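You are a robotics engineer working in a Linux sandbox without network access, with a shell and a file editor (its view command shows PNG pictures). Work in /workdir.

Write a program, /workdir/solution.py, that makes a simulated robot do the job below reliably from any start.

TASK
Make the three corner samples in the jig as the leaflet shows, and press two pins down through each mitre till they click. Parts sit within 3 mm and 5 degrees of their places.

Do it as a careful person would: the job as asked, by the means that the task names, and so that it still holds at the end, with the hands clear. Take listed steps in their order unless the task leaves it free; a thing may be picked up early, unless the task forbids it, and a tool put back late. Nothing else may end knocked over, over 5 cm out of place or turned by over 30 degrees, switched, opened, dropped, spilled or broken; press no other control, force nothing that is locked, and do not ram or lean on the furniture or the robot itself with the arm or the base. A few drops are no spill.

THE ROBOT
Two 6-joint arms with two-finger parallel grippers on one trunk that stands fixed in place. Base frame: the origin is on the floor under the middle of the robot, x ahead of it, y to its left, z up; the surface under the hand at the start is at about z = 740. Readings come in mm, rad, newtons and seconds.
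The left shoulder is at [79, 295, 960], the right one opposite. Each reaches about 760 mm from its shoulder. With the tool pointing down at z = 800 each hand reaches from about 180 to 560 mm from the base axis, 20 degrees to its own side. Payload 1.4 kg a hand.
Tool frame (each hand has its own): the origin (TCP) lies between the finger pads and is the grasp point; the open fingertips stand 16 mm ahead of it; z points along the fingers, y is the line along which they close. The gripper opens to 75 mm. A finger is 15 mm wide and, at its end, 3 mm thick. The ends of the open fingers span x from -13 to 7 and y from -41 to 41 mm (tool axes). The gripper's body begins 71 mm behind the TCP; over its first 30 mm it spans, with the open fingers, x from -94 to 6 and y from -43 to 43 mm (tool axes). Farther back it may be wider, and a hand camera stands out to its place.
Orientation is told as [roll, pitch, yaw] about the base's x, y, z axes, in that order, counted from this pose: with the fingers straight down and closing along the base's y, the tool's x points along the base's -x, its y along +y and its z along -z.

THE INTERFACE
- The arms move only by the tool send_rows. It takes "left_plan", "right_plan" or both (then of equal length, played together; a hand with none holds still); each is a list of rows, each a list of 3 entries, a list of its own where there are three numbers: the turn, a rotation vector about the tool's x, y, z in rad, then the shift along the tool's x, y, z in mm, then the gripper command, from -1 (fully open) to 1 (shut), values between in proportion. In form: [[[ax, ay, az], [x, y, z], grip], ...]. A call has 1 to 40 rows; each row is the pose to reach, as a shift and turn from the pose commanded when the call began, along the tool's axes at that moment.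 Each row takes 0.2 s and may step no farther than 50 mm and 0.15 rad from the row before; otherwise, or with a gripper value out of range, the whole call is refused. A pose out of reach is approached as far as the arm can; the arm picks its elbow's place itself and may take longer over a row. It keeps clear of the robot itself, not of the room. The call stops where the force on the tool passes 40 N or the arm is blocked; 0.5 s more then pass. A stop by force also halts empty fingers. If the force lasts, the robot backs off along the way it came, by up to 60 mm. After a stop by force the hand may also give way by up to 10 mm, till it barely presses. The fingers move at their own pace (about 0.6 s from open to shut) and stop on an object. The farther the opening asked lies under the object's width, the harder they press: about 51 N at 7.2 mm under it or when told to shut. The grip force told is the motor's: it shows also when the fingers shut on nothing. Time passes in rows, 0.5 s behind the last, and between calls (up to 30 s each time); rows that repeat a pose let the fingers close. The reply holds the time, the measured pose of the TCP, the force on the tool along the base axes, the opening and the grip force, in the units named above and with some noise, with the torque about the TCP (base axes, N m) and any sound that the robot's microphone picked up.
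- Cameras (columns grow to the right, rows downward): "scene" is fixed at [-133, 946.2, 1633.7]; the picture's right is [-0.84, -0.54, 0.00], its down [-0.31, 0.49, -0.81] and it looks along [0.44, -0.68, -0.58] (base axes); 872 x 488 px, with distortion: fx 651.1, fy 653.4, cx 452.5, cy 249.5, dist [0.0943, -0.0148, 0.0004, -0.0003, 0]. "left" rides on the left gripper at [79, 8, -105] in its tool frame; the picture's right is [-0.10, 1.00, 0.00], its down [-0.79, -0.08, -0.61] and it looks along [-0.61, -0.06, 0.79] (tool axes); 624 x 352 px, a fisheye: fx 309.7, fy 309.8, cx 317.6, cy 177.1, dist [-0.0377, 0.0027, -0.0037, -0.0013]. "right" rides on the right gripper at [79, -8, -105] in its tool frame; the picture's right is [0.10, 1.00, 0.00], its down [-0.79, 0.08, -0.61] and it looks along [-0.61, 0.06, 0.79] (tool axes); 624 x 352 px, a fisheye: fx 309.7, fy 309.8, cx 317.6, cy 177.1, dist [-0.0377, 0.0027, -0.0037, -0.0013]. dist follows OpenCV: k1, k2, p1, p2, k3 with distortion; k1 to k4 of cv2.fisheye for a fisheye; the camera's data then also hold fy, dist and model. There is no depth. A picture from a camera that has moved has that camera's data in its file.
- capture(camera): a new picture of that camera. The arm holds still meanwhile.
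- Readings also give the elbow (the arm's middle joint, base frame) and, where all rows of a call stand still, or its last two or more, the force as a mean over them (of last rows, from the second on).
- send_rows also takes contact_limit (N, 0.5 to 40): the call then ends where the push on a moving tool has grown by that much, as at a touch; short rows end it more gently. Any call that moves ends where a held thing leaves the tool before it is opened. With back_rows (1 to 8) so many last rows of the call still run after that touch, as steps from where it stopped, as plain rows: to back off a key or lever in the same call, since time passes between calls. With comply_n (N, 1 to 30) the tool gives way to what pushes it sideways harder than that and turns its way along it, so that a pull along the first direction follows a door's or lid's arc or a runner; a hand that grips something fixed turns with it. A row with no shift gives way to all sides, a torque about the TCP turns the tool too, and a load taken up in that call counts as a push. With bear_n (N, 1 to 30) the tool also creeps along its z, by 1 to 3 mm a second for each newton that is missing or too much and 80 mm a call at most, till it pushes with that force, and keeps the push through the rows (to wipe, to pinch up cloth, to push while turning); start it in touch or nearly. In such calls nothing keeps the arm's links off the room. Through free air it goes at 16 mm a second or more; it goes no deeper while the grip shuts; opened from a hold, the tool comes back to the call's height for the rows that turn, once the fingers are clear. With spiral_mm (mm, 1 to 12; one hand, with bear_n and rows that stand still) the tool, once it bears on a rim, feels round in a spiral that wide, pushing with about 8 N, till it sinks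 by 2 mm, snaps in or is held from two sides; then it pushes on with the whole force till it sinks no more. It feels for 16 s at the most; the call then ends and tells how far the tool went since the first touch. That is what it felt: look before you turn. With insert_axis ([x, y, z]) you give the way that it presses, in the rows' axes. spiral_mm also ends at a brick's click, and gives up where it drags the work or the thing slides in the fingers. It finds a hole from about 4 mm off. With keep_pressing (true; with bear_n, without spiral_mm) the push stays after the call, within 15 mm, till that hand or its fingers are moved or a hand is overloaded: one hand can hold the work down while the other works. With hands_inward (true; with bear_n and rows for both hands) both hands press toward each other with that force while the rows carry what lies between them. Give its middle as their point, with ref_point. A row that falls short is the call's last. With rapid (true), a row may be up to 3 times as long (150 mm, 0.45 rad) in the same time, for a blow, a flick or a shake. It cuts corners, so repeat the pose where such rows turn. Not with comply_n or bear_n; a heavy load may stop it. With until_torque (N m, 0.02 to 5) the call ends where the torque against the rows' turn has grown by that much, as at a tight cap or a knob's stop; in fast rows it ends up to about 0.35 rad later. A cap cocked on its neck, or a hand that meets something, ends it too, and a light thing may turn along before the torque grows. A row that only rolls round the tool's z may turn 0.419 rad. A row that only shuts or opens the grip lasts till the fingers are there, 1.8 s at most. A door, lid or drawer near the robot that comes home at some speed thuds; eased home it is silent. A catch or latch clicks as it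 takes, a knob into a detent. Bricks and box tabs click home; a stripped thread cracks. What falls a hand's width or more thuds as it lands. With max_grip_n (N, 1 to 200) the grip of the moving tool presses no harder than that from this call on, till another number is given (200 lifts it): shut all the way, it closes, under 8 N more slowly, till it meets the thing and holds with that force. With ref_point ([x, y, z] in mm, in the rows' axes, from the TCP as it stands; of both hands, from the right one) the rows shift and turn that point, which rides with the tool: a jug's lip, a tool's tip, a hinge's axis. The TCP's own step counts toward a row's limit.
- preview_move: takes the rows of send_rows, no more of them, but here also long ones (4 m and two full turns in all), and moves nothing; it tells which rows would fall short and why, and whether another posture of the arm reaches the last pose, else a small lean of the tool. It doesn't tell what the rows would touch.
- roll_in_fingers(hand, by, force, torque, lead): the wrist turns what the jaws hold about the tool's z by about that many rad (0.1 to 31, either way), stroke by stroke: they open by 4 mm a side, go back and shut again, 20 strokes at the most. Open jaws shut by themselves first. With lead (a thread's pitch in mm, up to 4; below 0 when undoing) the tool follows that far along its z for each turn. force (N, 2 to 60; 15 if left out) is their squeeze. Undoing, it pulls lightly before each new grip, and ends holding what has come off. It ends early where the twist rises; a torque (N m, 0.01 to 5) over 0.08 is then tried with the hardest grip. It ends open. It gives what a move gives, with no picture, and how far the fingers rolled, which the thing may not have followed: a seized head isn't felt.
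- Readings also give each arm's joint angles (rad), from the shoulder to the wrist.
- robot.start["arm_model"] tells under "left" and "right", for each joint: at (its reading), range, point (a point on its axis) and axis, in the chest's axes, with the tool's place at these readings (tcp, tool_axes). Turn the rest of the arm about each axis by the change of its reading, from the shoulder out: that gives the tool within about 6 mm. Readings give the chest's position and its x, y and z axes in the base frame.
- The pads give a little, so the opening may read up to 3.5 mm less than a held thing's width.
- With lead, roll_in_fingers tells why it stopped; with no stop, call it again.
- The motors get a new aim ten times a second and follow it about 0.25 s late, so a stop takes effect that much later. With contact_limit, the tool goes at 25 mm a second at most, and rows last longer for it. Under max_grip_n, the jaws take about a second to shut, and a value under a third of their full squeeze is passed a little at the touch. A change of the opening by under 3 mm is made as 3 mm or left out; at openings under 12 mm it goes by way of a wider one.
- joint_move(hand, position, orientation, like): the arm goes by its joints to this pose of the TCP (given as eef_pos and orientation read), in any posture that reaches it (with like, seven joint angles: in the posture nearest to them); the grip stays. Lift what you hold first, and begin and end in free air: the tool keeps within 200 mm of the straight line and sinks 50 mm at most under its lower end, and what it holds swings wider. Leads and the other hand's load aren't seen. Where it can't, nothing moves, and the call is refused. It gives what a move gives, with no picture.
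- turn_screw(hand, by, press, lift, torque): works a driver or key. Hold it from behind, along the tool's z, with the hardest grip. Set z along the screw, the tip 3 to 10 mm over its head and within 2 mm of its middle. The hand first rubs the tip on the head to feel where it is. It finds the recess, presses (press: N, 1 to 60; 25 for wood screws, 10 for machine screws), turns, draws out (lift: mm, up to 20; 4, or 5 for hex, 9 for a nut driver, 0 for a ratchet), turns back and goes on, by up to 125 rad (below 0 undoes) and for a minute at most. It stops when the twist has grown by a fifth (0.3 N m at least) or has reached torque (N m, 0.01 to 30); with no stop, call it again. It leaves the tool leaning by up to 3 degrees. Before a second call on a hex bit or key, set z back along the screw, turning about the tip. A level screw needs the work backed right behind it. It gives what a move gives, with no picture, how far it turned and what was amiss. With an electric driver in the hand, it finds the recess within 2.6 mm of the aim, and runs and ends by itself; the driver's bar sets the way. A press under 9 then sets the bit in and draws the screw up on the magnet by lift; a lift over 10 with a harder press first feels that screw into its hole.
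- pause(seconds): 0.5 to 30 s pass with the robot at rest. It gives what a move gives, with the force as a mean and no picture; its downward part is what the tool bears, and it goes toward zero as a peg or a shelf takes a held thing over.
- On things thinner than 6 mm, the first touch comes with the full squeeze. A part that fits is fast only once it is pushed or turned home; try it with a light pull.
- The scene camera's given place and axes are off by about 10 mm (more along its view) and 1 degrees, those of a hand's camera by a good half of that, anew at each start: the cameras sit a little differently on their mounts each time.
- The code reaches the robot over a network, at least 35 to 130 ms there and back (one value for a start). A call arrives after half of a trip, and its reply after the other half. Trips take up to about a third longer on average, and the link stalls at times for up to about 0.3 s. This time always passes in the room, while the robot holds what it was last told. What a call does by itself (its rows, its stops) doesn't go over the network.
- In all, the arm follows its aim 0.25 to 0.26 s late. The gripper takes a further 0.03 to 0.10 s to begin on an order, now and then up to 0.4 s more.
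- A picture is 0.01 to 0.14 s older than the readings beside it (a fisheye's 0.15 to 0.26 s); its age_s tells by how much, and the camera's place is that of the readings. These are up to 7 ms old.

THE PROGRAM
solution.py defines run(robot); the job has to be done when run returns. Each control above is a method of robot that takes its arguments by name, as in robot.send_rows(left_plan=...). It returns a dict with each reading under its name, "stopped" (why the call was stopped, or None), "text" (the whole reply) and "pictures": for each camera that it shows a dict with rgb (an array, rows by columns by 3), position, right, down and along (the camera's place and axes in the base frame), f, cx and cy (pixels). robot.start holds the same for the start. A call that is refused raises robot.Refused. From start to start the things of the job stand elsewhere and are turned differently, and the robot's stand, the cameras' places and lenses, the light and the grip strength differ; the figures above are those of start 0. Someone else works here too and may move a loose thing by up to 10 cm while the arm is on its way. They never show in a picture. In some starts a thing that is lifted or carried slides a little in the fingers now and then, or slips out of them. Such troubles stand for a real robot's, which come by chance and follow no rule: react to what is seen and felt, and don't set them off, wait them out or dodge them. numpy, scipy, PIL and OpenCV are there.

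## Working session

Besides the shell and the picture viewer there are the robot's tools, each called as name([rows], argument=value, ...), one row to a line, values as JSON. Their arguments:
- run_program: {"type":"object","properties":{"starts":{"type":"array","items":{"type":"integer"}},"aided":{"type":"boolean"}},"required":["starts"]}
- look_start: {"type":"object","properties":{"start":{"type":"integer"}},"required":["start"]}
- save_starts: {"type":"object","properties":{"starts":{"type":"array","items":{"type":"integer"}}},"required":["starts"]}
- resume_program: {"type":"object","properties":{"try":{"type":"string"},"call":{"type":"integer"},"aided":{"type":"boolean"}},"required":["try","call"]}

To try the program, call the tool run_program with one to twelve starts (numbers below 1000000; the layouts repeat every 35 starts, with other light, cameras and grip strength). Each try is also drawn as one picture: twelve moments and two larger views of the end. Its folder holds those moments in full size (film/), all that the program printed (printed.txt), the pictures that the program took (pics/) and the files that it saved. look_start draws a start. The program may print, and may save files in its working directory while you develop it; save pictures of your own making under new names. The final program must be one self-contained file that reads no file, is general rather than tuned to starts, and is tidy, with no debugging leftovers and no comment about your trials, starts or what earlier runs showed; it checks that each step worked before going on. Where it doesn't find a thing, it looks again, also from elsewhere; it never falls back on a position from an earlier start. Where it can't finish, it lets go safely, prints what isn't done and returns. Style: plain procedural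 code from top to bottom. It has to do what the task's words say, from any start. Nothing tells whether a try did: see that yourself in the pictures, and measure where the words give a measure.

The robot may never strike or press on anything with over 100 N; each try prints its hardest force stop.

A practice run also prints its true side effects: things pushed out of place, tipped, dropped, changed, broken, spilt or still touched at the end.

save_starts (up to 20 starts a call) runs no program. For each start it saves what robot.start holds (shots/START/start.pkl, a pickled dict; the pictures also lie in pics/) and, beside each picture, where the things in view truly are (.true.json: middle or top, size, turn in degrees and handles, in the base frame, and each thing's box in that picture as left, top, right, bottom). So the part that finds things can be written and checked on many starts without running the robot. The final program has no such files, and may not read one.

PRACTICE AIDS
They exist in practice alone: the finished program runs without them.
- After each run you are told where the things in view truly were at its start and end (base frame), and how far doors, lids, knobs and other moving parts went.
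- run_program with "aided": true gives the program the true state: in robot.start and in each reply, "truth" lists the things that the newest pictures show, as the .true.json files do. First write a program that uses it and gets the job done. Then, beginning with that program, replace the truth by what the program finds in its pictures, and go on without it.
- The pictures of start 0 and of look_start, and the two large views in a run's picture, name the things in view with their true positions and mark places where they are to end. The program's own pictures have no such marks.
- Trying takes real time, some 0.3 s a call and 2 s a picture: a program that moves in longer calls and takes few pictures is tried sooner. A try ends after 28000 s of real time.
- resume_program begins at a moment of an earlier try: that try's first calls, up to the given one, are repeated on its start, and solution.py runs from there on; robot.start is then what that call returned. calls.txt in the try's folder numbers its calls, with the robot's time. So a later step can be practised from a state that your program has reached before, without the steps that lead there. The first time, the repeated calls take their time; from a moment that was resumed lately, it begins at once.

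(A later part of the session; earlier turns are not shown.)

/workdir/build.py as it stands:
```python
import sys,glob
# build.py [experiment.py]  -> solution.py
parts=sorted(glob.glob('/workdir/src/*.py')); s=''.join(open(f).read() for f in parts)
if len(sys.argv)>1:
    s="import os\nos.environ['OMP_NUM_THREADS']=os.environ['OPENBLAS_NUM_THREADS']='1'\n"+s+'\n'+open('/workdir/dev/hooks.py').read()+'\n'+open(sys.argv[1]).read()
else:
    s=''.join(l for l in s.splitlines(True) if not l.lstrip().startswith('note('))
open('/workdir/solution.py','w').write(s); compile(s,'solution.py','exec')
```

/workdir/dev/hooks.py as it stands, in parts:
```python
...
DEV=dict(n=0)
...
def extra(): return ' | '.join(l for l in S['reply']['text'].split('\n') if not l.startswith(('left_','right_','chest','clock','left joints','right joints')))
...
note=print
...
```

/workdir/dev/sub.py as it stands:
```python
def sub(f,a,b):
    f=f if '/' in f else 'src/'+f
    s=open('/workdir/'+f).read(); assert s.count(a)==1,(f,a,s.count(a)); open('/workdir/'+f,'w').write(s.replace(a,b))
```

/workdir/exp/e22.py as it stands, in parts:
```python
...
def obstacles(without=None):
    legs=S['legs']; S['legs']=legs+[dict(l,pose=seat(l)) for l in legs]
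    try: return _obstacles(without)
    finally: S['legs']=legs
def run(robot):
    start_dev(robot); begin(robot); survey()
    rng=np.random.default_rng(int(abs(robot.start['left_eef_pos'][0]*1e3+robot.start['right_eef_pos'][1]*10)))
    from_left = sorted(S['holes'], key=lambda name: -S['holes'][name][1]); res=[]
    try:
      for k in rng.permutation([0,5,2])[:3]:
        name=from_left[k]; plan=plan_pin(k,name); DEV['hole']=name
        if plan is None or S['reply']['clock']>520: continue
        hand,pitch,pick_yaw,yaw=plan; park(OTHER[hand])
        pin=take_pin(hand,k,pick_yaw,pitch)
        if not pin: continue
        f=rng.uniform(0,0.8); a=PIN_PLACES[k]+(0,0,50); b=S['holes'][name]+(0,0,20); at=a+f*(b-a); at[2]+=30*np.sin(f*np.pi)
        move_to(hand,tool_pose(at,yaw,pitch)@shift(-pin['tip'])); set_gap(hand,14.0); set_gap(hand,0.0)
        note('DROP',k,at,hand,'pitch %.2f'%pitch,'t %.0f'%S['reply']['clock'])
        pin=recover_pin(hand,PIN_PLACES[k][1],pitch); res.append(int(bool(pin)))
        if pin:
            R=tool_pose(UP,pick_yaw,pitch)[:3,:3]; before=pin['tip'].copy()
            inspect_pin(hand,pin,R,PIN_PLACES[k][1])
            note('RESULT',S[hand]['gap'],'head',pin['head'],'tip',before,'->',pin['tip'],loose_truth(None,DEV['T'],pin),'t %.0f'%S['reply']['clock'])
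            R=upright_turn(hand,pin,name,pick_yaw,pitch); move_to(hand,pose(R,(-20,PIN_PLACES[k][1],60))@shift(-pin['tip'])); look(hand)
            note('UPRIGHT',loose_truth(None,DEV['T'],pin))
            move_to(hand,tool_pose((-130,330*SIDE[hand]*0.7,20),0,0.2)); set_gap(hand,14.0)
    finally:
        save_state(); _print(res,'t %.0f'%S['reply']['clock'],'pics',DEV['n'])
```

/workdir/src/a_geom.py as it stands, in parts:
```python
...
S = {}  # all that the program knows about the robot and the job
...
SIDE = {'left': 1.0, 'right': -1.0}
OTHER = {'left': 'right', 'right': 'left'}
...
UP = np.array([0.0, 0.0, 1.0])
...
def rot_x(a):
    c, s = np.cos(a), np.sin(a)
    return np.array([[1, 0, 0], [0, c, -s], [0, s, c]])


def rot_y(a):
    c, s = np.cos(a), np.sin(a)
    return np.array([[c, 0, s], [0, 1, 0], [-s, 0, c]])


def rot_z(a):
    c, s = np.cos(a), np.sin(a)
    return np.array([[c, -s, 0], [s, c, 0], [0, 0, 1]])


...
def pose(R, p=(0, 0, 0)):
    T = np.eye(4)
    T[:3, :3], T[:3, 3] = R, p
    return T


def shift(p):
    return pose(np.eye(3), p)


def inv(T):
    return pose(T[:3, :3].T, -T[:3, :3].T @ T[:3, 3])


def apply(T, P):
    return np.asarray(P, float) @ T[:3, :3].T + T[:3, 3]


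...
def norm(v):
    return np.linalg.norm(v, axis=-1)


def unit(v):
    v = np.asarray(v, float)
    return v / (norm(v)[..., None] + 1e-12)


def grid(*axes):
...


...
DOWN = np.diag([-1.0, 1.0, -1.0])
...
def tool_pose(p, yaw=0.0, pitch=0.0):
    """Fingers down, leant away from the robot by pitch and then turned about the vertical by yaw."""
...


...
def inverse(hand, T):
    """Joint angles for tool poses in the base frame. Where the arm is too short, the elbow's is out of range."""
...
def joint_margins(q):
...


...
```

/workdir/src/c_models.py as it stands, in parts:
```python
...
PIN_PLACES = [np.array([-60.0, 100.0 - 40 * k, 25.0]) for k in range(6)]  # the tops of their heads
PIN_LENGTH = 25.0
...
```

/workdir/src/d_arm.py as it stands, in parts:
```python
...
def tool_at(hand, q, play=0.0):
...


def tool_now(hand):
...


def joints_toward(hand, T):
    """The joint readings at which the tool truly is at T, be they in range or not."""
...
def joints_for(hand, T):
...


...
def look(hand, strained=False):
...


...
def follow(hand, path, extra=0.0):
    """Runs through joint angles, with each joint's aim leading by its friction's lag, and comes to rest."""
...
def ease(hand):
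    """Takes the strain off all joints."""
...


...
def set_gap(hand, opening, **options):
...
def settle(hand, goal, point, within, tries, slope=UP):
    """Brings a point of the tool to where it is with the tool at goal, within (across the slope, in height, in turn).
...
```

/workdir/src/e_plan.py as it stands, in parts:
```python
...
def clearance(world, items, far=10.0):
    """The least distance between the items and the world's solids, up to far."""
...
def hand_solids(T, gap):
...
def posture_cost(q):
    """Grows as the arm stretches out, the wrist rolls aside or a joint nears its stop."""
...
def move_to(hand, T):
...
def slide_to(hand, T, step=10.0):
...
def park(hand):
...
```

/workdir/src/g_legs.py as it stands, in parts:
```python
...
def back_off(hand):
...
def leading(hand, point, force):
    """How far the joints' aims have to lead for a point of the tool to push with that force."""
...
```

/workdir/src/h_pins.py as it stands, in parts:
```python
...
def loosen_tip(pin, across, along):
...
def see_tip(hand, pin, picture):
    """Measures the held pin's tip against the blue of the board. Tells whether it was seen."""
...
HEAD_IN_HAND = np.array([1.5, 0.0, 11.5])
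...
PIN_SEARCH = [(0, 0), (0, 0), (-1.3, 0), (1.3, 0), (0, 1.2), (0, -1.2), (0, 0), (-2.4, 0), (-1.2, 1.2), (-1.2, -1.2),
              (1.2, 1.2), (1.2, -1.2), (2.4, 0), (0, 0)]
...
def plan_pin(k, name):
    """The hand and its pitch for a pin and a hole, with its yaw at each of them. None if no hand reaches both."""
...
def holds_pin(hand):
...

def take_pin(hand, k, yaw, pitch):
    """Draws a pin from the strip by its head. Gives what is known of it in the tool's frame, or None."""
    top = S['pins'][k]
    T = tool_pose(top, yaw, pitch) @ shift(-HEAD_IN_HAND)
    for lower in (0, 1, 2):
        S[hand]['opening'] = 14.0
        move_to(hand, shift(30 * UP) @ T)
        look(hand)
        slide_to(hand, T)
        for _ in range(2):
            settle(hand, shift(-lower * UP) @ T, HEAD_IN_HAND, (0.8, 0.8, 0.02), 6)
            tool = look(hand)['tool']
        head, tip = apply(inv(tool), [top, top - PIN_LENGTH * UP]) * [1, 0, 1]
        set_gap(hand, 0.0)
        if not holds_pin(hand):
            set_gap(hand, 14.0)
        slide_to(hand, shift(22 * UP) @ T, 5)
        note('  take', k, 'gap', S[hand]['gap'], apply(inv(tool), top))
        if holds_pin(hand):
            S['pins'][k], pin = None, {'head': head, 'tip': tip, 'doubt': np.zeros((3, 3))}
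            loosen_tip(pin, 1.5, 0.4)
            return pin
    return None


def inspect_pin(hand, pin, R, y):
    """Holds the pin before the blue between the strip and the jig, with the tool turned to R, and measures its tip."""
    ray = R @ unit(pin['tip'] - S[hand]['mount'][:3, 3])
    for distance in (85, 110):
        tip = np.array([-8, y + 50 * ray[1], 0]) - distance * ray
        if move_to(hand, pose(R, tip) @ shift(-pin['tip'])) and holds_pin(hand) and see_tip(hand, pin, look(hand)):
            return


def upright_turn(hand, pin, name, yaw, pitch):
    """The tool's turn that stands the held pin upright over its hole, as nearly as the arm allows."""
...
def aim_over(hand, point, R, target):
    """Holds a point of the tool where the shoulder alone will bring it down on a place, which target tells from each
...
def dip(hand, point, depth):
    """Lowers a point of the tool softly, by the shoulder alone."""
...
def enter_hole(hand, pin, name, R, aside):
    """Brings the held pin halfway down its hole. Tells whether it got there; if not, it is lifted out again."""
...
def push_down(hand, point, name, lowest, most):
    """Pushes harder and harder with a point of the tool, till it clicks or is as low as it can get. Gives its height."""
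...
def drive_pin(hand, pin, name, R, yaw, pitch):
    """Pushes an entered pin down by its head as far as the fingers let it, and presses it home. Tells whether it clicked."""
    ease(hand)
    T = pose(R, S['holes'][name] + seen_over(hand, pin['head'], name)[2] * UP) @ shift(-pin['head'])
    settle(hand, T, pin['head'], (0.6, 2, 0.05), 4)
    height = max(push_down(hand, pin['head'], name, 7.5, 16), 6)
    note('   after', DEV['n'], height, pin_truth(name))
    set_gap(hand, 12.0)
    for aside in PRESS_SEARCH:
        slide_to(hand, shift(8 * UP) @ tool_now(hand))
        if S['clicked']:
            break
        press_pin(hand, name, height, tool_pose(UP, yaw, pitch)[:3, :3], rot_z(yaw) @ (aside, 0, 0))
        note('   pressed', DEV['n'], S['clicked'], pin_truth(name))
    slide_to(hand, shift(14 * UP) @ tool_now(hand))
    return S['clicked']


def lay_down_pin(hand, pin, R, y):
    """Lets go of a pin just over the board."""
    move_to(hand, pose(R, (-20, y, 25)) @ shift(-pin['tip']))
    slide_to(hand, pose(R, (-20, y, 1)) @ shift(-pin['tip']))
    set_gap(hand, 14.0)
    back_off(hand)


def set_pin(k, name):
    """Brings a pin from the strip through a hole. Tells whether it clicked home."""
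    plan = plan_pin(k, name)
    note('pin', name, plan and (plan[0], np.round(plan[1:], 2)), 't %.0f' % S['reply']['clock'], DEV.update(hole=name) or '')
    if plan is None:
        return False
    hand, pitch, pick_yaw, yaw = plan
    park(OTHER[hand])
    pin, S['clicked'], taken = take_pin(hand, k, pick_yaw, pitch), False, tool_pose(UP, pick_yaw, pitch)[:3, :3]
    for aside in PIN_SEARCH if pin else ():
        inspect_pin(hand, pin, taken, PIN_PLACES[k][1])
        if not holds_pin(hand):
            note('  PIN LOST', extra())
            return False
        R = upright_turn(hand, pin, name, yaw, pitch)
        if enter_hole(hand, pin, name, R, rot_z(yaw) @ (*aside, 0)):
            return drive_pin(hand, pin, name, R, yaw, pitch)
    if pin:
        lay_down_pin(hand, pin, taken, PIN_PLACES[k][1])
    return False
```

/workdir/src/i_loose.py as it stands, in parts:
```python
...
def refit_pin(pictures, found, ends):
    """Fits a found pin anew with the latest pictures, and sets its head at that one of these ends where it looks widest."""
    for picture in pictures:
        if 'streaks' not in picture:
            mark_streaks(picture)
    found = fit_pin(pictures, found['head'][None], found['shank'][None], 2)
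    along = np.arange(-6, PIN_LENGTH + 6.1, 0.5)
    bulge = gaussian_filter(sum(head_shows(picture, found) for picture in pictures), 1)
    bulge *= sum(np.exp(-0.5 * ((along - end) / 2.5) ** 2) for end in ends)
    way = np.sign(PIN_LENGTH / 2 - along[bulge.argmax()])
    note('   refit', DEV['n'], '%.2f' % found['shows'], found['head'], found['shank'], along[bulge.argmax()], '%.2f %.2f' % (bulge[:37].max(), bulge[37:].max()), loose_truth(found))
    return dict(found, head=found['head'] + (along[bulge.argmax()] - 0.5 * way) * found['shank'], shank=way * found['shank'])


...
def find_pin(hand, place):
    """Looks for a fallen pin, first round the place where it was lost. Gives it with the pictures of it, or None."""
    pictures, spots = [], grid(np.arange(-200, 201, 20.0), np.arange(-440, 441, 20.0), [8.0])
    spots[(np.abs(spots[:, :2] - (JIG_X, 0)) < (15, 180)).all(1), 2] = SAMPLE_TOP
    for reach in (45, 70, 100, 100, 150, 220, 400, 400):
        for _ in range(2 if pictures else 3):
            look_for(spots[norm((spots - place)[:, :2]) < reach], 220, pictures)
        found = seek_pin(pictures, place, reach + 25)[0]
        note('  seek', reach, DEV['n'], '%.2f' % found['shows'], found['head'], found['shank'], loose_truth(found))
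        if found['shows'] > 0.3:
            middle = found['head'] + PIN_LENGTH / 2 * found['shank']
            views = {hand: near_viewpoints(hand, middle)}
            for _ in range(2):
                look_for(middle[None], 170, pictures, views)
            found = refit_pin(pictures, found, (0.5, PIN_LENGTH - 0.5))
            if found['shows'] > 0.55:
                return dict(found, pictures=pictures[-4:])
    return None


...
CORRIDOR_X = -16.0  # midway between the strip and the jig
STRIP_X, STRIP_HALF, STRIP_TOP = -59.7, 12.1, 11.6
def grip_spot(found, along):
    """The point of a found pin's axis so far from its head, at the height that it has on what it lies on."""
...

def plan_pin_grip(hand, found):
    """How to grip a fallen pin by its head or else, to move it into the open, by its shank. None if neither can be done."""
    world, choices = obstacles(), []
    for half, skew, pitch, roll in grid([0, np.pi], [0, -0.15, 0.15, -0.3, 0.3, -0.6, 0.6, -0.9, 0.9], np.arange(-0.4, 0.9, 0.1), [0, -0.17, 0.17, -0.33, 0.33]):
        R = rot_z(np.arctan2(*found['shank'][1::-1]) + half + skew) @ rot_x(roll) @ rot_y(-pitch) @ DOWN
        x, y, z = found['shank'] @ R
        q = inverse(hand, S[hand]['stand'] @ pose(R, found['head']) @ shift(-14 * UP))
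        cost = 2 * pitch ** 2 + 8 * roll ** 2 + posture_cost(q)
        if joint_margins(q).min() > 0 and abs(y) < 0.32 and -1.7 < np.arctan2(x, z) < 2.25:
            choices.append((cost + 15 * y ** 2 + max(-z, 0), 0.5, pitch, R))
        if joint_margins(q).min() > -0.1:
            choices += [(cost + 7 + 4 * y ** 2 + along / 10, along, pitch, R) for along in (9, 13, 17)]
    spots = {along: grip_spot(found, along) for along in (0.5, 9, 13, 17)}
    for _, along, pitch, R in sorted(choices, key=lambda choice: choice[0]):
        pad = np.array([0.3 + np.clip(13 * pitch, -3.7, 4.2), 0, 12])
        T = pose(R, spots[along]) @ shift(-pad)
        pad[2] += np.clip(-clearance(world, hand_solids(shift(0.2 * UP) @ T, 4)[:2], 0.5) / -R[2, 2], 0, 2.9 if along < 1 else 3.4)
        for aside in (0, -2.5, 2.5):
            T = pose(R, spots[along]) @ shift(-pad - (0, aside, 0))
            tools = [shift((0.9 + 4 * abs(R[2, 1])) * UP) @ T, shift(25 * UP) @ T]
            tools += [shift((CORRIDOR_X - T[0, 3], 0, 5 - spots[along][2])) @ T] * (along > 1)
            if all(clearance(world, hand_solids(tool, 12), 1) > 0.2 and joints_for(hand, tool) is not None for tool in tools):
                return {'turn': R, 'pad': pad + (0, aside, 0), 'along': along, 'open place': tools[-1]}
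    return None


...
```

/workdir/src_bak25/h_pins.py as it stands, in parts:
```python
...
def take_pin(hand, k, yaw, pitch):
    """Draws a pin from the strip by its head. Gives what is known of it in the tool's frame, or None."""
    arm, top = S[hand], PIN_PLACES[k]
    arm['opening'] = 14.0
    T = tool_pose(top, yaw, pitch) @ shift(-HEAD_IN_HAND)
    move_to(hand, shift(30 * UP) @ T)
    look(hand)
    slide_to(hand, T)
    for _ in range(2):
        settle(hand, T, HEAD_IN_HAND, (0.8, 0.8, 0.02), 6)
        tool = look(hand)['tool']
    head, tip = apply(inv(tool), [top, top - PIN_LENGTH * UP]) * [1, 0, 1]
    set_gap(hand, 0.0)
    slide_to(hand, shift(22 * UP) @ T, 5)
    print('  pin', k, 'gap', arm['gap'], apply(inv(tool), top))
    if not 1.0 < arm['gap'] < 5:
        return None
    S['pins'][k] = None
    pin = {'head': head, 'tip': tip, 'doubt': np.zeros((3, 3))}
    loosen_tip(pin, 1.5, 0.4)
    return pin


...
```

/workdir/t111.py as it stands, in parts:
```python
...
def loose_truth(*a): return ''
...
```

```bash
cd /workdir && grep -n "def leading" -A12 src/g_legs.py; grep -n "def hand_solids" -A22 src/e_plan.py; grep -n "def clearance" -A22 src/e_plan.py;  grep -n "def obstacles" -A22 src/e_plan.py; grep -n "def move_to" -A32 src/e_plan.py; grep -n "def look_for" -A32 src/f_find.py
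```

```text
102:def leading(hand, point, force):
103-    """How far the joints' aims have to lead for a point of the tool to push with that force."""
104-    return board_jacobian(hand, point)[:3].T @ force / STIFFNESS * 1.13e-3
105-
106-
107-def shake(hand, point, miss, force):
108-    """Presses a point of the tool down lightly and urges it to all sides with a force, most of all against its miss."""
109-    arm = S[hand]
110-    sink = np.linalg.solve(board_jacobian(hand, point), [0, 0, -1, 0, 0, 0]) * [0, 1, 1, 0, 0, 0]
111-    middle = arm['q'] + leading(hand, point, np.r_[np.clip(-0.35 * miss[:2], -1.2, 1.2), -1.5])
112-    middle += friction_lead(hand, np.sign(sink) * (np.abs(sink) > 0.0007))
113-    circle = [middle + leading(hand, point, [-force * np.cos(a), force * np.sin(a), 0]) for a in np.arange(9) * np.pi / 4]
114-    send(hand, [middle] + circle + [middle])
39:def hand_solids(T, gap):
40-    return hand_items(T, gap)[:2] + [(S['housing body'], T)]
41-
42-
43-def arm_clearance(world, hand, q):
44-    joints = apply(inv(S['board']), chain(hand, q)[1])
45-    return depths(world['planes'], np.vstack([np.linspace(joints[2], joints[3], 5), joints[4]])).min() - 50
46-
47-
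48-def raised(hand, q, height):
49-    """Joint angles with the tool so much higher, and as much nearer as that takes."""
50-    T = forward(hand, q)
51-    inward = unit([60 - T[0, 3], 300 * SIDE[hand] - T[1, 3], 0])
52-    for pull in range(0, 200, 15):
53-        higher = inverse(hand, shift(height * UP + pull * inward) @ T)
54-        if joint_margins(higher).min() > 0.02:
55-            return higher
56-    return q - [0, height / 450, 0, 0, 0, 0]
57-
58-
59-def route(hand, goal):
60-    """Joint angles from here to the goal, low but clear of all that is known."""
61-    arm, world = S[hand], obstacles()
24:def clearance(world, items, far=10.0):
25-    """The least distance between the items and the world's solids, up to far."""
26-    least = far
27-    for body, T in items:
28-        points = apply(T, body['frame'])
29-        low, high = points.min(0) - far, points.max(0) + far
30-        near = ((world['high'] > low) & (world['low'] < high)).all(1)
31-        if near.any():
32-            others = world['frame'][world['frame'][:, 2] > low[2]]
33-            others = others[((others > low) & (others < high)).all(1)]
34-            least = min(least, depths(world['planes'][near], points).min(),
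35-                        depths(body['planes'], apply(inv(T), others)).min(initial=far))
36-    return least
37-
38-
39-def hand_solids(T, gap):
40-    return hand_items(T, gap)[:2] + [(S['housing body'], T)]
41-
42-
43-def arm_clearance(world, hand, q):
44-    joints = apply(inv(S['board']), chain(hand, q)[1])
45-    return depths(world['planes'], np.vstack([np.linspace(joints[2], joints[3], 5), joints[4]])).min() - 50
46-
15:def obstacles(without=None):
16-    """All that stands in the room, in one set of solids."""
17-    items = [(S['board body'], EYE), (S['jig body'], S['jig']), (S['room body'], EYE), (S['leaflet body'], S['leaflet']),
18-             (S['shelf body'], inv(S['board']))]
19-    items += [(leg['body'], leg['pose']) for leg in S['legs'] if leg['pose'] is not None and leg is not without]
20-    items += [(S['pin body'], shift(top)) for top in S['pins'] if top is not None]
21-    return solids_of(items + [(S['unseen body'], EYE)] * S['seeking'])
22-
23-
24-def clearance(world, items, far=10.0):
25-    """The least distance between the items and the world's solids, up to far."""
26-    least = far
27-    for body, T in items:
28-        points = apply(T, body['frame'])
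29-        low, high = points.min(0) - far, points.max(0) + far
30-        near = ((world['high'] > low) & (world['low'] < high)).all(1)
31-        if near.any():
32-            others = world['frame'][world['frame'][:, 2] > low[2]]
33-            others = others[((others > low) & (others < high)).all(1)]
34-            least = min(least, depths(world['planes'][near], points).min(),
35-                        depths(body['planes'], apply(inv(T), others)).min(initial=far))
36-    return least
37-
344:def move_to(hand, T):
345-    q = joints_for(hand, T)
346-    return q is not None and travel(hand, q)
347-
348-
349-def slide_to(hand, T, step=10.0):
350-    path = line(hand, T, step)
351-    return path is not None and follow(hand, path)
352-
353-
354-def rise(hand):
355-    """Takes the hand up over the highest leg, while one is sought and might stand anywhere."""
356-    low = 150 - tool_now(hand)[2, 3]
357-    if low > 15 and S['seeking']:
358-        follow(hand, between(hand, S[hand]['q'], raised(hand, S[hand]['q'], low), 20))
359-
360-
361-def parked(hand):
362-    return inverse(hand, tool_pose((250, 430 * SIDE[hand], 1020), 0.5 * SIDE[hand]))
363-
364-
365-def park(hand):
366-    if np.abs(parked(hand) - S[hand]['q']).max() > 0.1:
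367-        rise(hand)
368-        travel(hand, parked(hand))
40:def look_for(spots, near, pictures, views=None):
41-    """Takes the picture that adds most to what the pictures so far show of the spots, from high up or from given views."""
42-    choices = []
43-    for hand, (q, cameras) in (views or {hand: viewpoints(hand) for hand in HANDS}).items():
44-        gain, ways = sight(hand, cameras, spots, near)
45-        gain /= np.sqrt(gain.mean(0) + 0.02)
46-        for picture in pictures:
47-            had, way = sight(picture['hand'], picture['pose'][None], spots, near)
48-            gain *= (1 - 0.55 * had) * (1 - np.minimum(2.5 * had, 0.9) * np.exp(-(norm(ways - way) / 0.4) ** 2))
49-        marks = sight(hand, cameras, grid([-100, 0], np.arange(-300, 301, 100), [10]), 330)[0].sum(1)
50-        gain = gain.sum(1) * np.minimum(0.3 + marks / 4, 1) / (1 + 0.05 * norm(q - S[hand]['q']))
51-        choices.append((gain.max(), hand, q[gain.argmax()]))
52-    _, hand, q = max(choices)
53-    park(OTHER[hand])
54-    rise(hand)
55-    S[hand]['opening'] = 75.0
56-    travel(hand, q)
57-    pictures.append(look(hand))
58-
59-
60-# ---------------------------------------------------------------- finding the legs
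61-
62-# A shade is a pixel's lightness, redness and blueness, as logarithms counted from the board's blue: middle and spread.
63-SHADES = {'blue': ((-0.1, 0, 0), (0.35, 0.04, 0.035)), 'green': ((-0.25, -0.03, -0.27), (0.35, 0.05, 0.045)),
64-          'wood': ((-0.3, 0.41, -0.49), (0.7, 0.07, 0.08)), 'paper': ((0.4, 0.2, -0.24), (0.2, 0.07, 0.08)),
65-          'dark': ((-1.3, 0.17, -0.14), (0.4, 0.12, 0.08)), 'grey': ((-0.4, 0.15, -0.15), (0.4, 0.06, 0.06)),
66-          'red': ((-1.0, 0.6, -0.08), (0.5, 0.2, 0.1)), 'mirrored blue': ((-0.6, 0.08, -0.045), (0.3, 0.035, 0.03)),
67-          'glint': ((0.2, 0.12, -0.11), (0.25, 0.05, 0.04))}
68-VOXEL = 5.0
69-VOLUME_LOW, VOLUME_SHAPE = np.array([-220.0, -480.0, -12.0]), (99, 209, 24)
70-LEG_SPOTS = np.array([(v, w, a) for v in (-6.5, 0, 6.5) for w in (-10, -3, 5, 12.5) for a in np.arange(-47, 50, 8.5)
71-                      if a < w + 33 and (w > -9 or v == 0)])  # inside an upright leg
72-LIKE_UPRIGHT = {'upright': EYE, 'lying': pose(rot_z(np.pi) @ rot_x(np.pi / 2))}  # gives either kind the same outline
```

```bash
cd /workdir && cat t82.py; ls runs | cut -c1-3 | uniq -c | tail -15; grep -l "PIN LOST" runs/*/log.txt; python t82.py 2>&1 | tail -30
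```

```text
exec(open("dev/off.py").read())
for run in sys.argv[1:]:
    s=int(run.split('start')[1]); B=inv(truth_board(all_truth(s%35))); seen={}
    for f in sorted(glob.glob(f'runs/{run}/c[0-9]*.pkl'),key=lambda f:int(f.split('/c')[-1][:-4]))[60:]:
        d=pickle.load(open(f,'rb'))
        for t in d['truth'] or []:
            if t['name']=='corner pin' and t['tilt']>40:
                p=apply(B,t['centre']); k=tuple((p/4).round()); seen.setdefault(k,[p.round(),t['yaw'],t['tilt'],[]])[3].append(int(f.split('/c')[-1][:-4]))
    print(run)
    for v in seen.values(): print('  ',v[0],v[1],v[2],len(v[3]),v[3][:6])
      6 027
      4 028
      2 029
      3 030
      1 031
      3 032
     12 033
      1 034
     12 035
      5 036
      9 037
     12 038
     10 039
     12 040
     10 041
runs/033_start188/log.txt
runs/038_start204/log.txt
runs/038_start207/log.txt
runs/038_start213/log.txt
```

```bash
cd /workdir && python t82.py 033_start188 038_start204 038_start207 038_start213; for r in 033_start188 038_start204 038_start207 038_start213; do echo == $r; grep -B5 "PIN LOST" runs/$r/log.txt | sed -E 's/ +/ /g; s/\[ /[/g; s/array//g' | cut -c1-170; done; for r in 033 035 036 038; do for d in runs/${r}_*; do echo -n "$d $(grep -c '^pin' $d/log.txt) $(grep -c 'LOST' $d/log.txt); "; done; echo; done
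```

```text
033_start188
038_start204
   [134.  38.   1.] -27.0 87 112 [175, 176, 177, 178, 179, 180]
   [ 65. 161. 119.] 27.0 55 2 [189, 190]
   [ 60. 161. 117.] 31.0 61 2 [191, 192]
   [ 49. 161. 113.] 50.0 76 55 [193, 214, 215, 216, 217, 218]
   [ 52. 161. 113.] 66.0 85 22 [194, 195, 196, 197, 198, 199]
   [ 47. 163. 112.] 71.0 87 2 [262, 263]
   [ 48. 157. 113.] 87.0 86 7 [264, 265, 266, 267, 268, 269]
   [-11. 158.   1.] -15.0 87 8 [279, 280, 281, 282, 283, 284]
038_start207
   [-41. -72.   8.] -128.0 121 134 [82, 83, 84, 85, 86, 87]
038_start213
   [-36. -75.   1.] -126.0 87 66 [312, 313, 314, 315, 316, 318]
== 033_start188
 sink 0 [-0.53 -1.88 21.65] [2. 1.4 2.3] | [-3.4 -1. 25. ] t7
 sink 1 [0.21 -1.09 21.51] [-0.4 -1. 5. ] | [-2.4 -1. 25. ] t9
 sink 2 [0.29 -1.08 21.52] [-0.3 -0.4 2.3] | [-2.4 -1. 25. ] t9
 sink 3 [1.13 -0.09 21.48] [1.9 1.1 2.2] | [-1.4 0. 25. ] t9
 STOP right stopped in row 17 (right hand): the held thing left the tool; the commanded pose is now the measured one stops so far: 5 | stopped in row 17 (right hand): the
 PIN LOST stops so far: 5
== 038_start204
 aimed 1 79 [-0.42 -0.09] [0. 0. 0.] | [-0.4 1. 30. ] t2
 dip 80 [0.14 -0.12 -1.02] [0.3 0.5 1.4] | [-1.4 0. 25. ] t3
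 dip 81 [0.09 -0.16 -1.88] [-0.1 -0.7 0.6] | [-1.4 0. 25. ] t3
 STOP right stopped in row 4 (right hand): the held thing left the tool; the commanded pose is now the measured one stopped in row 4 (right hand): the held thing left the
 dip 82 [-1.71 -1.3 -8.89] [-0.7 -0.2 0.9] | 
 PIN LOST 
--
 hole 173 [0.14 -0.07] 0.22 [0.01 0.02]
 aimed 7 173 [-0.77 0.21] [0. 0. 0.] | [2.6 -1. 29. ] t3
 dip 174 [1.48 -0.35 0.18] [-2.6 2.2 0.2] | [2.6 -1. 25. ] t3
 STOP left stopped in row 4 (left hand): the held thing left the tool; the commanded pose is now the measured one stopped in row 4 (left hand): the held thing left the to
 dip 175 [3.96 -1.26 -0.18] [-0.6 0.9 0.3] | 
 PIN LOST 
== 038_start207
 open | true [0 -1 0] y0 t0 
 sits 78 [0.57 0.18 0.22 0.1 0.28 0.14] [1 0 0 0 0 0] [0.4 -0.2 0.1 -2.7 -8.3 0.9] | true [0 -1 0] y0 t0 
pin ('red', 0) ('right', ([0.2 , 0.51, 0.29])) t 638 
 take 4 gap 2.9 [0.44 0.04 11.07]
 STOP right stopped in row 6 (right hand): the held thing left the tool; the commanded pose is now the measured one stopped in row 6 (right hand): the held thing left the
 PIN LOST 
== 038_start213
 sink 14 [0.05 0.74 16.18] [-3. -0.6 2.8] | [-0.4 0. 16. ] t1
 sink 15 [-0.98 1.07 16.2 ] [3.9 -0.4 3.6] | [-0.4 1. 16. ] t1
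 sink 16 [-1.17 0.6 16.13] [-1.8 0.1 1.7] | [-1.4 0. 16. ] t1
 sink 17 [0.02 0.69 16.12] [-3.3 -1.3 2.4] | [-0.4 0. 16. ] t1
 STOP right stopped in row 7 (right hand): the held thing left the tool; the commanded pose is now the measured one heard: thud | stopped in row 7 (right hand): the held 
 PIN LOST 
runs/033_start175 6 0; runs/033_start176 4 0; runs/033_start178 6 0; runs/033_start179 4 0; runs/033_start181 6 0; runs/033_start183 6 1; runs/033_start184 6 0; runs/033_start186 6 0; runs/033_start188 6 1; runs/033_start190 4 1; runs/033_start191 6 1; runs/033_start193 4 0; 
runs/035_start17 0 0; runs/035_start23 0 2; runs/035_start24 0 0; runs/035_start28 0 1; runs/035_start30 0 1; runs/035_start32 0 0; runs/035_start40 0 0; runs/035_start5 0 0; runs/035_start52 0 0; runs/035_start59 0 0; runs/035_start65 0 0; runs/035_start67 0 0; 
runs/036_start24 0 0; runs/036_start28 0 0; runs/036_start30 0 0; runs/036_start32 0 0; runs/036_start5 0 0; 
runs/038_start201 6 0; runs/038_start202 6 1; runs/038_start203 6 0; runs/038_start204 6 2; runs/038_start205 6 0; runs/038_start206 4 0; runs/038_start207 6 2; runs/038_start208 6 0; runs/038_start209 6 0; runs/038_start211 6 0; runs/038_start212 2 0; runs/038_start213 6 1; 
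```

```bash
cd /workdir && cp -r src src_bak41 && cat > tmp/ed.py <<'EOF'
import sys; sys.path.insert(0,'dev')
from sub import sub
s=open('src/i_loose.py').read()
a=s.index("def plan_pin_grip(")
s=s[:a]+'''def pin_grip_choices(hand, found, head_cost):
    """The tool's turns for a grip on a fallen pin, each with how far from the head it grips and its pitch, the best first."""
    choices, skews = [], [0, -0.15, 0.15, -0.3, 0.3, -0.6, 0.6, -0.9, 0.9]
    for half, skew, pitch, roll in grid([0, np.pi], skews, np.arange(-0.4, 0.9, 0.1), [0, -0.13, 0.13]):
        R = rot_z(np.arctan2(*found['shank'][1::-1]) + half + skew) @ rot_x(roll) @ rot_y(-pitch) @ DOWN
        x, y, z = found['shank'] @ R
        q = inverse(hand, S[hand]['stand'] @ pose(R, found['head']) @ shift(-14 * UP))
        cost = 4 * pitch ** 2 + 100 * roll ** 2 + posture_cost(q)
        if joint_margins(q).min() > 0 and abs(y) < 0.32 and -1.7 < np.arctan2(x, z) < 2.25:
            choices.append((cost + head_cost + 15 * y ** 2 + max(-z, 0), 0.5, pitch, R))
        if joint_margins(q).min() > -0.1:
            choices += [(cost + 3 + 3 * y ** 2 + along / 10, along, pitch, R) for along in (9, 13, 17)]
    return [choice[1:] for choice in sorted(choices, key=lambda choice: choice[0])]


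def plan_pin_grip(hand, found, head_cost):
    """How to grip a fallen pin by its head or else, to move it into the open, by its shank. None if neither can be done."""
    world = obstacles()
    for along, pitch, R in pin_grip_choices(hand, found, head_cost):
        spot, pad = grip_spot(found, along), np.array([0.3 + np.clip(13 * pitch, -3.3, 3.6 if along < 1 else 4.6), 0, 12])
        opening = 11 + 14 * (found['shank'] @ R)[1] ** 2
        fingers = hand_solids(pose(R, spot + 0.2 * UP) @ shift(-pad), 4)[:2]
        pad[2] += np.clip(-clearance(world, fingers, 0.5) / -R[2, 2], 0, 2.9 if along < 1 else 3.4)
        for aside in (0, -2, 2):
            T = pose(R, spot) @ shift(-pad - (0, aside, 0))
            tools = [shift((0.9 + 4 * abs(R[2, 1])) * UP) @ T, shift(25 * UP) @ T]
            tools += [shift((CORRIDOR_X - T[0, 3], 0, 5 - spot[2])) @ T] * (along > 1)
            if all(clearance(world, hand_solids(tool, opening + 1), 1) > 0.2 and joints_for(hand, tool) is not None for tool in tools):
                return {'turn': R, 'pad': pad + (0, aside, 0), 'along': along, 'opening': opening, 'open place': tools[-1]}
    return None


def grip_fallen_pin(hand, found, grip):
    """Shuts the fingers slowly on a fallen pin with their tips on the ground, and lifts it. Gives it in the tool's frame."""
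    R, pad, S[hand]['opening'] = grip['turn'], grip['pad'], grip['opening']
    move_to(hand, pose(R, grip_spot(found, grip['along']) + 25 * UP) @ shift(-pad))
    found.update(refit_pin(found['pictures'] + [look(hand)], found, (0.5,)))
    spot = grip_spot(found, grip['along'])
    slide_to(hand, pose(R, spot + 7 * UP) @ shift(-pad))
    height = aim_over(hand, pad, R, lambda picture: spot) or apply(tool_now(hand), pad)[2] - spot[2]
    dip(hand, pad, height + (4.5 if pad[2] > 12.5 else 0))
    set_gap(hand, 7.0)
    tool = look(hand, True)['tool']
    note('   down', DEV['n'], apply(tool, pad) - spot, pad, S[hand]['gap'], S[hand]['force'], loose_truth(found))
    set_gap(hand, 0.0, max_grip_n=7)
    note('   slow', S[hand]['gap'], S['reply'][hand + '_finger_force'], S[hand]['force'])
    set_gap(hand, 0.0, max_grip_n=7 if DEV.get('light') and grip['along'] < 1 else 200)
    head, shank = apply(inv(tool), spot) * (1, 0, 1), found['shank'] @ tool[:3, :3]
    note('   shut', S[hand]['gap'], S['reply'][hand + '_finger_force'], head, shank)
    ease(hand)
    slide_to(hand, shift(20 * UP) @ tool_now(hand), 5)
    return {'head': head, 'tip': head + PIN_LENGTH * shank, 'doubt': np.zeros((3, 3))}


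def leaning_pose(pin, foot, lean, pitch, length=PIN_LENGTH):
    """The pose of a pitched tool whose pin leans away from the robot over a foot."""
    return tool_pose(foot + length * np.array([np.sin(lean), 0, np.cos(lean)]), 0, pitch) @ shift(-pin['head'])


def plan_swing(hand, pin, foot, lie, pitch):
    """The tool's first and last pitch for standing a pin up over a foot, or None."""
    world, pitches = obstacles(), grid(np.arange(-0.4, 0.85, 0.1), np.arange(0, 0.95, 0.1))
    for first, last in pitches[np.argsort(np.abs(lie - pitches[:, 0]) + 2 * np.abs(pitch - pitches[:, 1]))]:
        tools = [leaning_pose(pin, foot, lie - first, first, 29), leaning_pose(pin, foot, lie - first, first),
                 leaning_pose(pin, foot, np.clip(lie - first, -0.5, 0.5), first), leaning_pose(pin, foot, 0, last)]
        if all(joints_for(hand, T) is not None and clearance(world, hand_solids(T, 3), 2) > 1.5 for T in tools):
            return first, last
    return None


def stand_pin(hand, pin, y, pitch):
    """Turns a pin between the pads till it hangs straight down from a tool of about that pitch.

    Its tip is set against the strip's side, and its head is pushed up over the tip, step by step.
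    """
    lie = np.arctan2(*(pin['tip'] - pin['head'])[::2])
    side = np.sign(lie - pitch)
    foot = np.array([STRIP_X + side * (STRIP_HALF + 0.6), y, 2.0])
    now, last = plan_swing(hand, pin, foot, lie, pitch) or (None, None)
    if now is None:
        return
    lean, push = lie - now, 0.0
    move_to(hand, shift(20 * UP) @ leaning_pose(pin, foot, lean, now, 29))
    look(hand)
    slide_to(hand, leaning_pose(pin, foot, lean, now, 29))
    settle(hand, leaning_pose(pin, foot, lean, now, 26), pin['head'], (1.5, 1, 0.03), 4)
    note('   swing', DEV['n'], 'lie %.2f first %.2f last %.2f' % (lie, now, last), loose_truth(None, tool_now(hand), pin))
    for step in range(16):
        before, goal = lean, side * max(side * lean - 0.22 * (step > 0), 0)
        now += np.clip(last - now, -0.2, 0.2) * (abs(lean) < 0.6)
        force = np.array([-np.clip(4 * np.sin(goal) + side * push, -8, 8), 0, 0])
        follow(hand, [joints_toward(hand, leaning_pose(pin, foot, goal, now))] * 2, leading(hand, pin['head'], force))
        tool = look(hand, True)['tool']
        lean = side * min(side * np.arcsin(np.clip((apply(tool, pin['head'])[0] - foot[0]) / PIN_LENGTH, -1, 1)), side * lean)
        note('    lean %.2f pitch %.2f' % (lean, now), force[0].round(1), apply(tool, pin['head']) - foot, S[hand]['force'], S[hand]['gap'], loose_truth(None, tool, pin)[:30])
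        if side * lean < 0.1 and abs(last - now) < 0.01 or not holds_pin(hand):
            break
        push = push + 1 if step and side * (before - lean) < 0.06 and side * lean > 0.1 else 0.6 * push
    across = (pin['tip'] - pin['head'])[1]
    lean *= 1.8 if side * lean < 0 else 1  # past upright it turns about the strip's edge
    way = np.array([-np.sin(lean), 0, -np.cos(lean)]) @ tool[:3, :3] * (1, 0, 1)
    pin['tip'] = pin['head'] + (0, across, 0) + np.sqrt(PIN_LENGTH ** 2 - across ** 2) * unit(way)
    note('   swung', DEV['n'], loose_truth(None, tool, pin))
    ease(hand)
    slide_to(hand, shift((4 * side, 0, 20)) @ tool_now(hand), 5)


def recover_pin(hand, place, y, pitch):
    """Finds a pin that was lost over a place and takes it up by its head. Gives it in the tool's frame, or None."""
    moved = missed = False
    for _ in range(8):
        found = find_pin(hand, place)
        grip = found and plan_pin_grip(hand, found, -3 if moved else 6 * (missed or found['bulge'] < 0.2))
        note('  fallen', found and (found['head'], found['shank']), grip and (grip['along'], grip['pad'], grip['turn'][:, 2], grip['turn'][:, 1]))
        if grip is None:
            return None
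        park(OTHER[hand])
        pin, moved = grip_fallen_pin(hand, found, grip), grip['along'] > 1
        if moved:
            move_to(hand, shift(15 * UP) @ grip['open place'])
            slide_to(hand, grip['open place'], 5)
            set_gap(hand, 12.0)
            slide_to(hand, shift(20 * UP) @ tool_now(hand))
        elif holds_pin(hand):
            stand_pin(hand, pin, y, pitch)
            set_gap(hand, 0.0, max_grip_n=200)
            if holds_pin(hand):
                loosen_tip(pin, 2, 0.7)
                return pin
        place, missed = apply(tool_at(hand, S[hand]['shut at']), HEAD_IN_HAND), not moved
    return None


def retake_pin(hand, name, y, yaw, pitch):
    """Takes up the pin that the hand has just lost, be it in its hole or fallen. Gives it in the tool's frame, or None."""
    place = apply(tool_at(hand, S[hand]['shut at']), HEAD_IN_HAND)
    note('  PIN LOST', place, extra())
    in_hole = norm(place - S['holes'][name] - 15 * UP) < 20 and take_pin(hand, S['holes'][name] + 16 * UP, yaw, pitch, (0,))
    return in_hole or recover_pin(hand, place, y, pitch)


def set_pin(k, name):
    """Brings a pin from the strip through a hole. Tells whether it clicked home."""
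    plan = plan_pin(k, name)
    note('pin', name, plan and (plan[0], np.round(plan[1:], 2)), 't %.0f' % S['reply']['clock'], DEV.update(hole=name) or '')
    if plan is None:
        return False
    hand, pitch, pick_yaw, yaw = plan
    park(OTHER[hand])
    y, taken, unseen = PIN_PLACES[k][1], tool_pose(UP, pick_yaw, pitch)[:3, :3], 0
    pin, S['pins'][k], S['clicked'] = take_pin(hand, S['pins'][k], pick_yaw, pitch, (0, 1, 2)), None, False
    for aside in PIN_SEARCH:
        pin = pin if pin and holds_pin(hand) else retake_pin(hand, name, y, yaw, pitch)
        if not pin:
            return False
        unseen = 0 if inspect_pin(hand, pin, taken, y) else unseen + 1
        if unseen > 3 and holds_pin(hand):
            lay_down_pin(hand, pin, taken, y)
            unseen = 0
        if holds_pin(hand):
            R = upright_turn(hand, pin, name, yaw, pitch)
            if enter_hole(hand, pin, name, R, rot_z(yaw) @ (*aside, 0)):
                return drive_pin(hand, pin, name, R, yaw, pitch)
    if holds_pin(hand):
        lay_down_pin(hand, pin, taken, y)
    return False
'''
open('src/i_loose.py','w').write(s)
s=open('src/h_pins.py').read()
s=s[:s.index("def set_pin(")].rstrip()+'\n'
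open('src/h_pins.py','w').write(s)
sub('src/h_pins.py','''def take_pin(hand, k, yaw, pitch):
    """Draws a pin from the strip by its head. Gives what is known of it in the tool's frame, or None."""
    top = S['pins'][k]
    T = tool_pose(top, yaw, pitch) @ shift(-HEAD_IN_HAND)
    for lower in (0, 1, 2):''','''def take_pin(hand, top, yaw, pitch, tries):
    """Draws up a standing pin by its head, gripping so much lower at each try. Gives it in the tool's frame, or None."""
    T = tool_pose(top, yaw, pitch) @ shift(-HEAD_IN_HAND)
    for lower in tries:''')
sub('src/h_pins.py',"note('  take', k, 'gap'","note('  take', top[1].round(), 'gap'")
sub('src/h_pins.py',"S['pins'][k], pin = None, {'head'","pin = {'head'")
sub('src/h_pins.py','''    """Holds the pin before the blue between the strip and the jig, with the tool turned to R, and measures its tip."""''','''    """Holds the pin before the blue between the strip and the jig, with the tool turned to R. Tells whether its tip shows."""''')
sub('src/h_pins.py','''see_tip(hand, pin, look(hand)):
            return
''','''see_tip(hand, pin, look(hand)):
            return True
    return False
''')
sub('src/h_pins.py','''    height = max(push_down(hand, pin['head'], name, 7.5, 16), 6)
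''','''    height = max(push_down(hand, pin['head'], name, 7.5, 16), 6 if holds_pin(hand) else 14)
''')
sub('src/h_pins.py','''    move_to(hand, pose(R, (-20, y, 25)) @ shift(-pin['tip']))
    slide_to(hand, pose(R, (-20, y, 1)) @ shift(-pin['tip']))
    set_gap(hand, 14.0)
    back_off(hand)''','''    move_to(hand, pose(R, (-16, y, 50)) @ shift(-pin['head']))
    slide_to(hand, pose(R, (-16, y, 26)) @ shift(-pin['head']))
    set_gap(hand, 14.0)
    slide_to(hand, shift(20 * UP) @ tool_now(hand))''')
sub('src/i_loose.py','''    way = np.sign(PIN_LENGTH / 2 - along[bulge.argmax()])
''','''    bulge += 1.2 * np.clip(found['shank'][2], -0.06, 0.06) * np.sign(along - PIN_LENGTH / 2) * (len(ends) > 1)  # a head lies higher
    way = np.sign(PIN_LENGTH / 2 - along[bulge.argmax()])
''')
sub('src/i_loose.py','''    bulge *= sum(np.exp(-0.5 * ((along - end) / 2.5) ** 2) for end in ends)
    bulge += 1.2 * np.clip(found['shank'][2], -0.06, 0.06) * np.sign(along - PIN_LENGTH / 2) * (len(ends) > 1)  # a head lies higher
''','''    bulge += 0.08 + 1.2 * np.clip(found['shank'][2], -0.06, 0.06) * np.sign(along - PIN_LENGTH / 2)  # the head's end lies higher
    bulge *= sum(np.exp(-0.5 * ((along - end) / 2.5) ** 2) for end in ends)
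''')
sub('src/i_loose.py','''    return dict(found, head=found['head'] + (along[bulge.argmax()] - 0.5 * way) * found['shank'], shank=way * found['shank'])''',
'''    head = found['head'] + (along[bulge.argmax()] - 0.5 * way) * found['shank']
    return dict(found, head=head, shank=way * found['shank'], sure=abs(bulge[:37].max() - bulge[37:].max()) > 0.17)''')
sub('src/i_loose.py',"(missed or found['bulge'] < 0.2)","(missed or not found['sure'])")
sub('src/i_loose.py',"if found['shows'] > 0.55:","if found['shows'] > 0.66 or found['shows'] > 0.5 and found['sure']:")
sub('exp/e22.py',"pin=take_pin(hand,k,pick_yaw,pitch)","pin=take_pin(hand,S['pins'][k],pick_yaw,pitch,(0,1)); S['pins'][k]=None; DEV['light']=rng.random()<0.5")
sub('exp/e22.py',"pin=recover_pin(hand,PIN_PLACES[k][1],pitch)","note('light',DEV['light']); pin=retake_pin(hand,name,PIN_PLACES[k][1],yaw,pitch); set_gap(hand,S[hand]['opening'],max_grip_n=200)")
sub('exp/e22.py',"move_to(hand,tool_pose((-130,330*SIDE[hand]*0.7,20),0,0.2)); set_gap(hand,14.0)","move_to(hand,tool_pose((-120,160*SIDE[hand],130),0,0.2)); set_gap(hand,14.0)")
sub('exp/e22.py',">520",">480")
EOF
python tmp/ed.py && python build.py exp/e22.py && python dev/lint.py; cat t111.py; grep -n "def back_off" -A12 src/*.py; grep -n "def travel" -A25 src/e_plan.py
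```

```text
exec(open('dev/off.py').read())
def loose_truth(*a): return ''
run='040_start'+sys.argv[1]; L=pickle.load(open(f'runs/{run}/S.pkl','rb')); S.update(L); build_models(); S['seeking']=False
for l in S['legs']: l['body']=S['leg body'][l['kind'],l['colour']]; l['pose']=seat(l)
print(S['board'][:3,3]); rng=np.random.default_rng(0); hand='left'; S['pins'][1]=None
for i in range(int(sys.argv[2])):
    x=rng.uniform(-70,36); a=rng.uniform(-np.pi,np.pi); s=np.array([np.cos(a),np.sin(a),0]); c=np.array([x,rng.uniform(0,150),0]); 
    c[2]=1.3+(11.5 if x>15.5 or x<-47.6 and c[1]<112 else 0); h=c-12.5*s; w=obstacles()
    if depths(w['planes'],np.linspace(h,h+25*s,6)).min()<1: continue
    found=dict(head=h,shank=s); t=time.time(); g=plan_pin_grip(hand,found); out=''
    if g:
        R=g['turn']; out='along %.0f pad %s z %s y %s'%(g['along'],g['pad'],R[:,2],R[:,1])
        if g['along']<1:
            pin=dict(head=g['pad']*(1,0,1),tip=g['pad']*(1,0,1)+25*s@R); lie=np.arctan2(*(pin['tip']-pin['head'])[::2]); pitch=0.4
            pitches = grid(np.arange(-0.3, 0.75, 0.1), np.arange(0, 0.95, 0.1)); costs = np.abs(lie - pitches[:, 0]) + np.abs(pitch - 0.1 * np.sign(lie - pitch) - pitches[:, 1])
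            for first,last in pitches[np.argsort(costs)]:
                tools, side = swing_path(hand, pin, 60, first, last, pitch - last)
                if all(joints_for(hand, T) is not None and clearance(w, hand_solids(T, 3), 2) > 1.5 for T in tools[::3] + tools[-1:]): out+=' lie %.2f first %.1f last %.1f theta0 %.0f'%(lie,first,last,90-np.degrees(abs(lie-first))); break
            else: out+=' NO SWING lie %.2f'%lie
    print(h.round(),s,'%.1fs'%(time.time()-t),out or None,flush=True)
src/g_legs.py:57:def back_off(hand):
src/g_legs.py-58-    T = tool_now(hand)
src/g_legs.py-59-    return slide_to(hand, T @ BACK_OFF) or slide_to(hand, T @ shift((0, 0, -25)))
src/g_legs.py-60-
src/g_legs.py-61-
src/g_legs.py-62-def pick(leg, move, fresh):
src/g_legs.py-63-    """Grips a leg and lifts it. If it isn't there, its pose is forgotten; a fresh pose outweighs a poor close view."""
src/g_legs.py-64-    hand, arm = move['hand'], S[move['hand']]
src/g_legs.py-65-    arm['opening'], leg['last seen'] = move['width'] + move['from']['spread'], leg['pose'][:3, 3]
src/g_legs.py-66-    T = tools_at(move['from'], move['grasp'])
src/g_legs.py-67-    move_to(hand, T @ BACK_OFF)
src/g_legs.py-68-    for _ in range(2):
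src/g_legs.py-69-        fit = fit_leg(leg, leg['pose'], [look(hand)], (3, 3, 0.3, 0.01, 0.01, 0.08), (12, 6, 3))
333:def travel(hand, q):
334-    """Goes to joint angles on a way that is clear of things. After a stop, the arm first regains its bearings."""
335-    arm = S[hand]
336-    if arm['stopped']:
337-        follow(hand, between(hand, arm['q'], raised(hand, arm['q'], 60), 20))
338-        rest(hand)
339-    went = follow(hand, route(hand, q))
340-    rest(hand)
341-    return went
342-
343-
344-def move_to(hand, T):
345-    q = joints_for(hand, T)
346-    return q is not None and travel(hand, q)
347-
348-
349-def slide_to(hand, T, step=10.0):
350-    path = line(hand, T, step)
351-    return path is not None and follow(hand, path)
352-
353-
354-def rise(hand):
355-    """Takes the hand up over the highest leg, while one is sought and might stand anywhere."""
356-    low = 150 - tool_now(hand)[2, 3]
357-    if low > 15 and S['seeking']:
358-        follow(hand, between(hand, S[hand]['q'], raised(hand, S[hand]['q'], low), 20))
```

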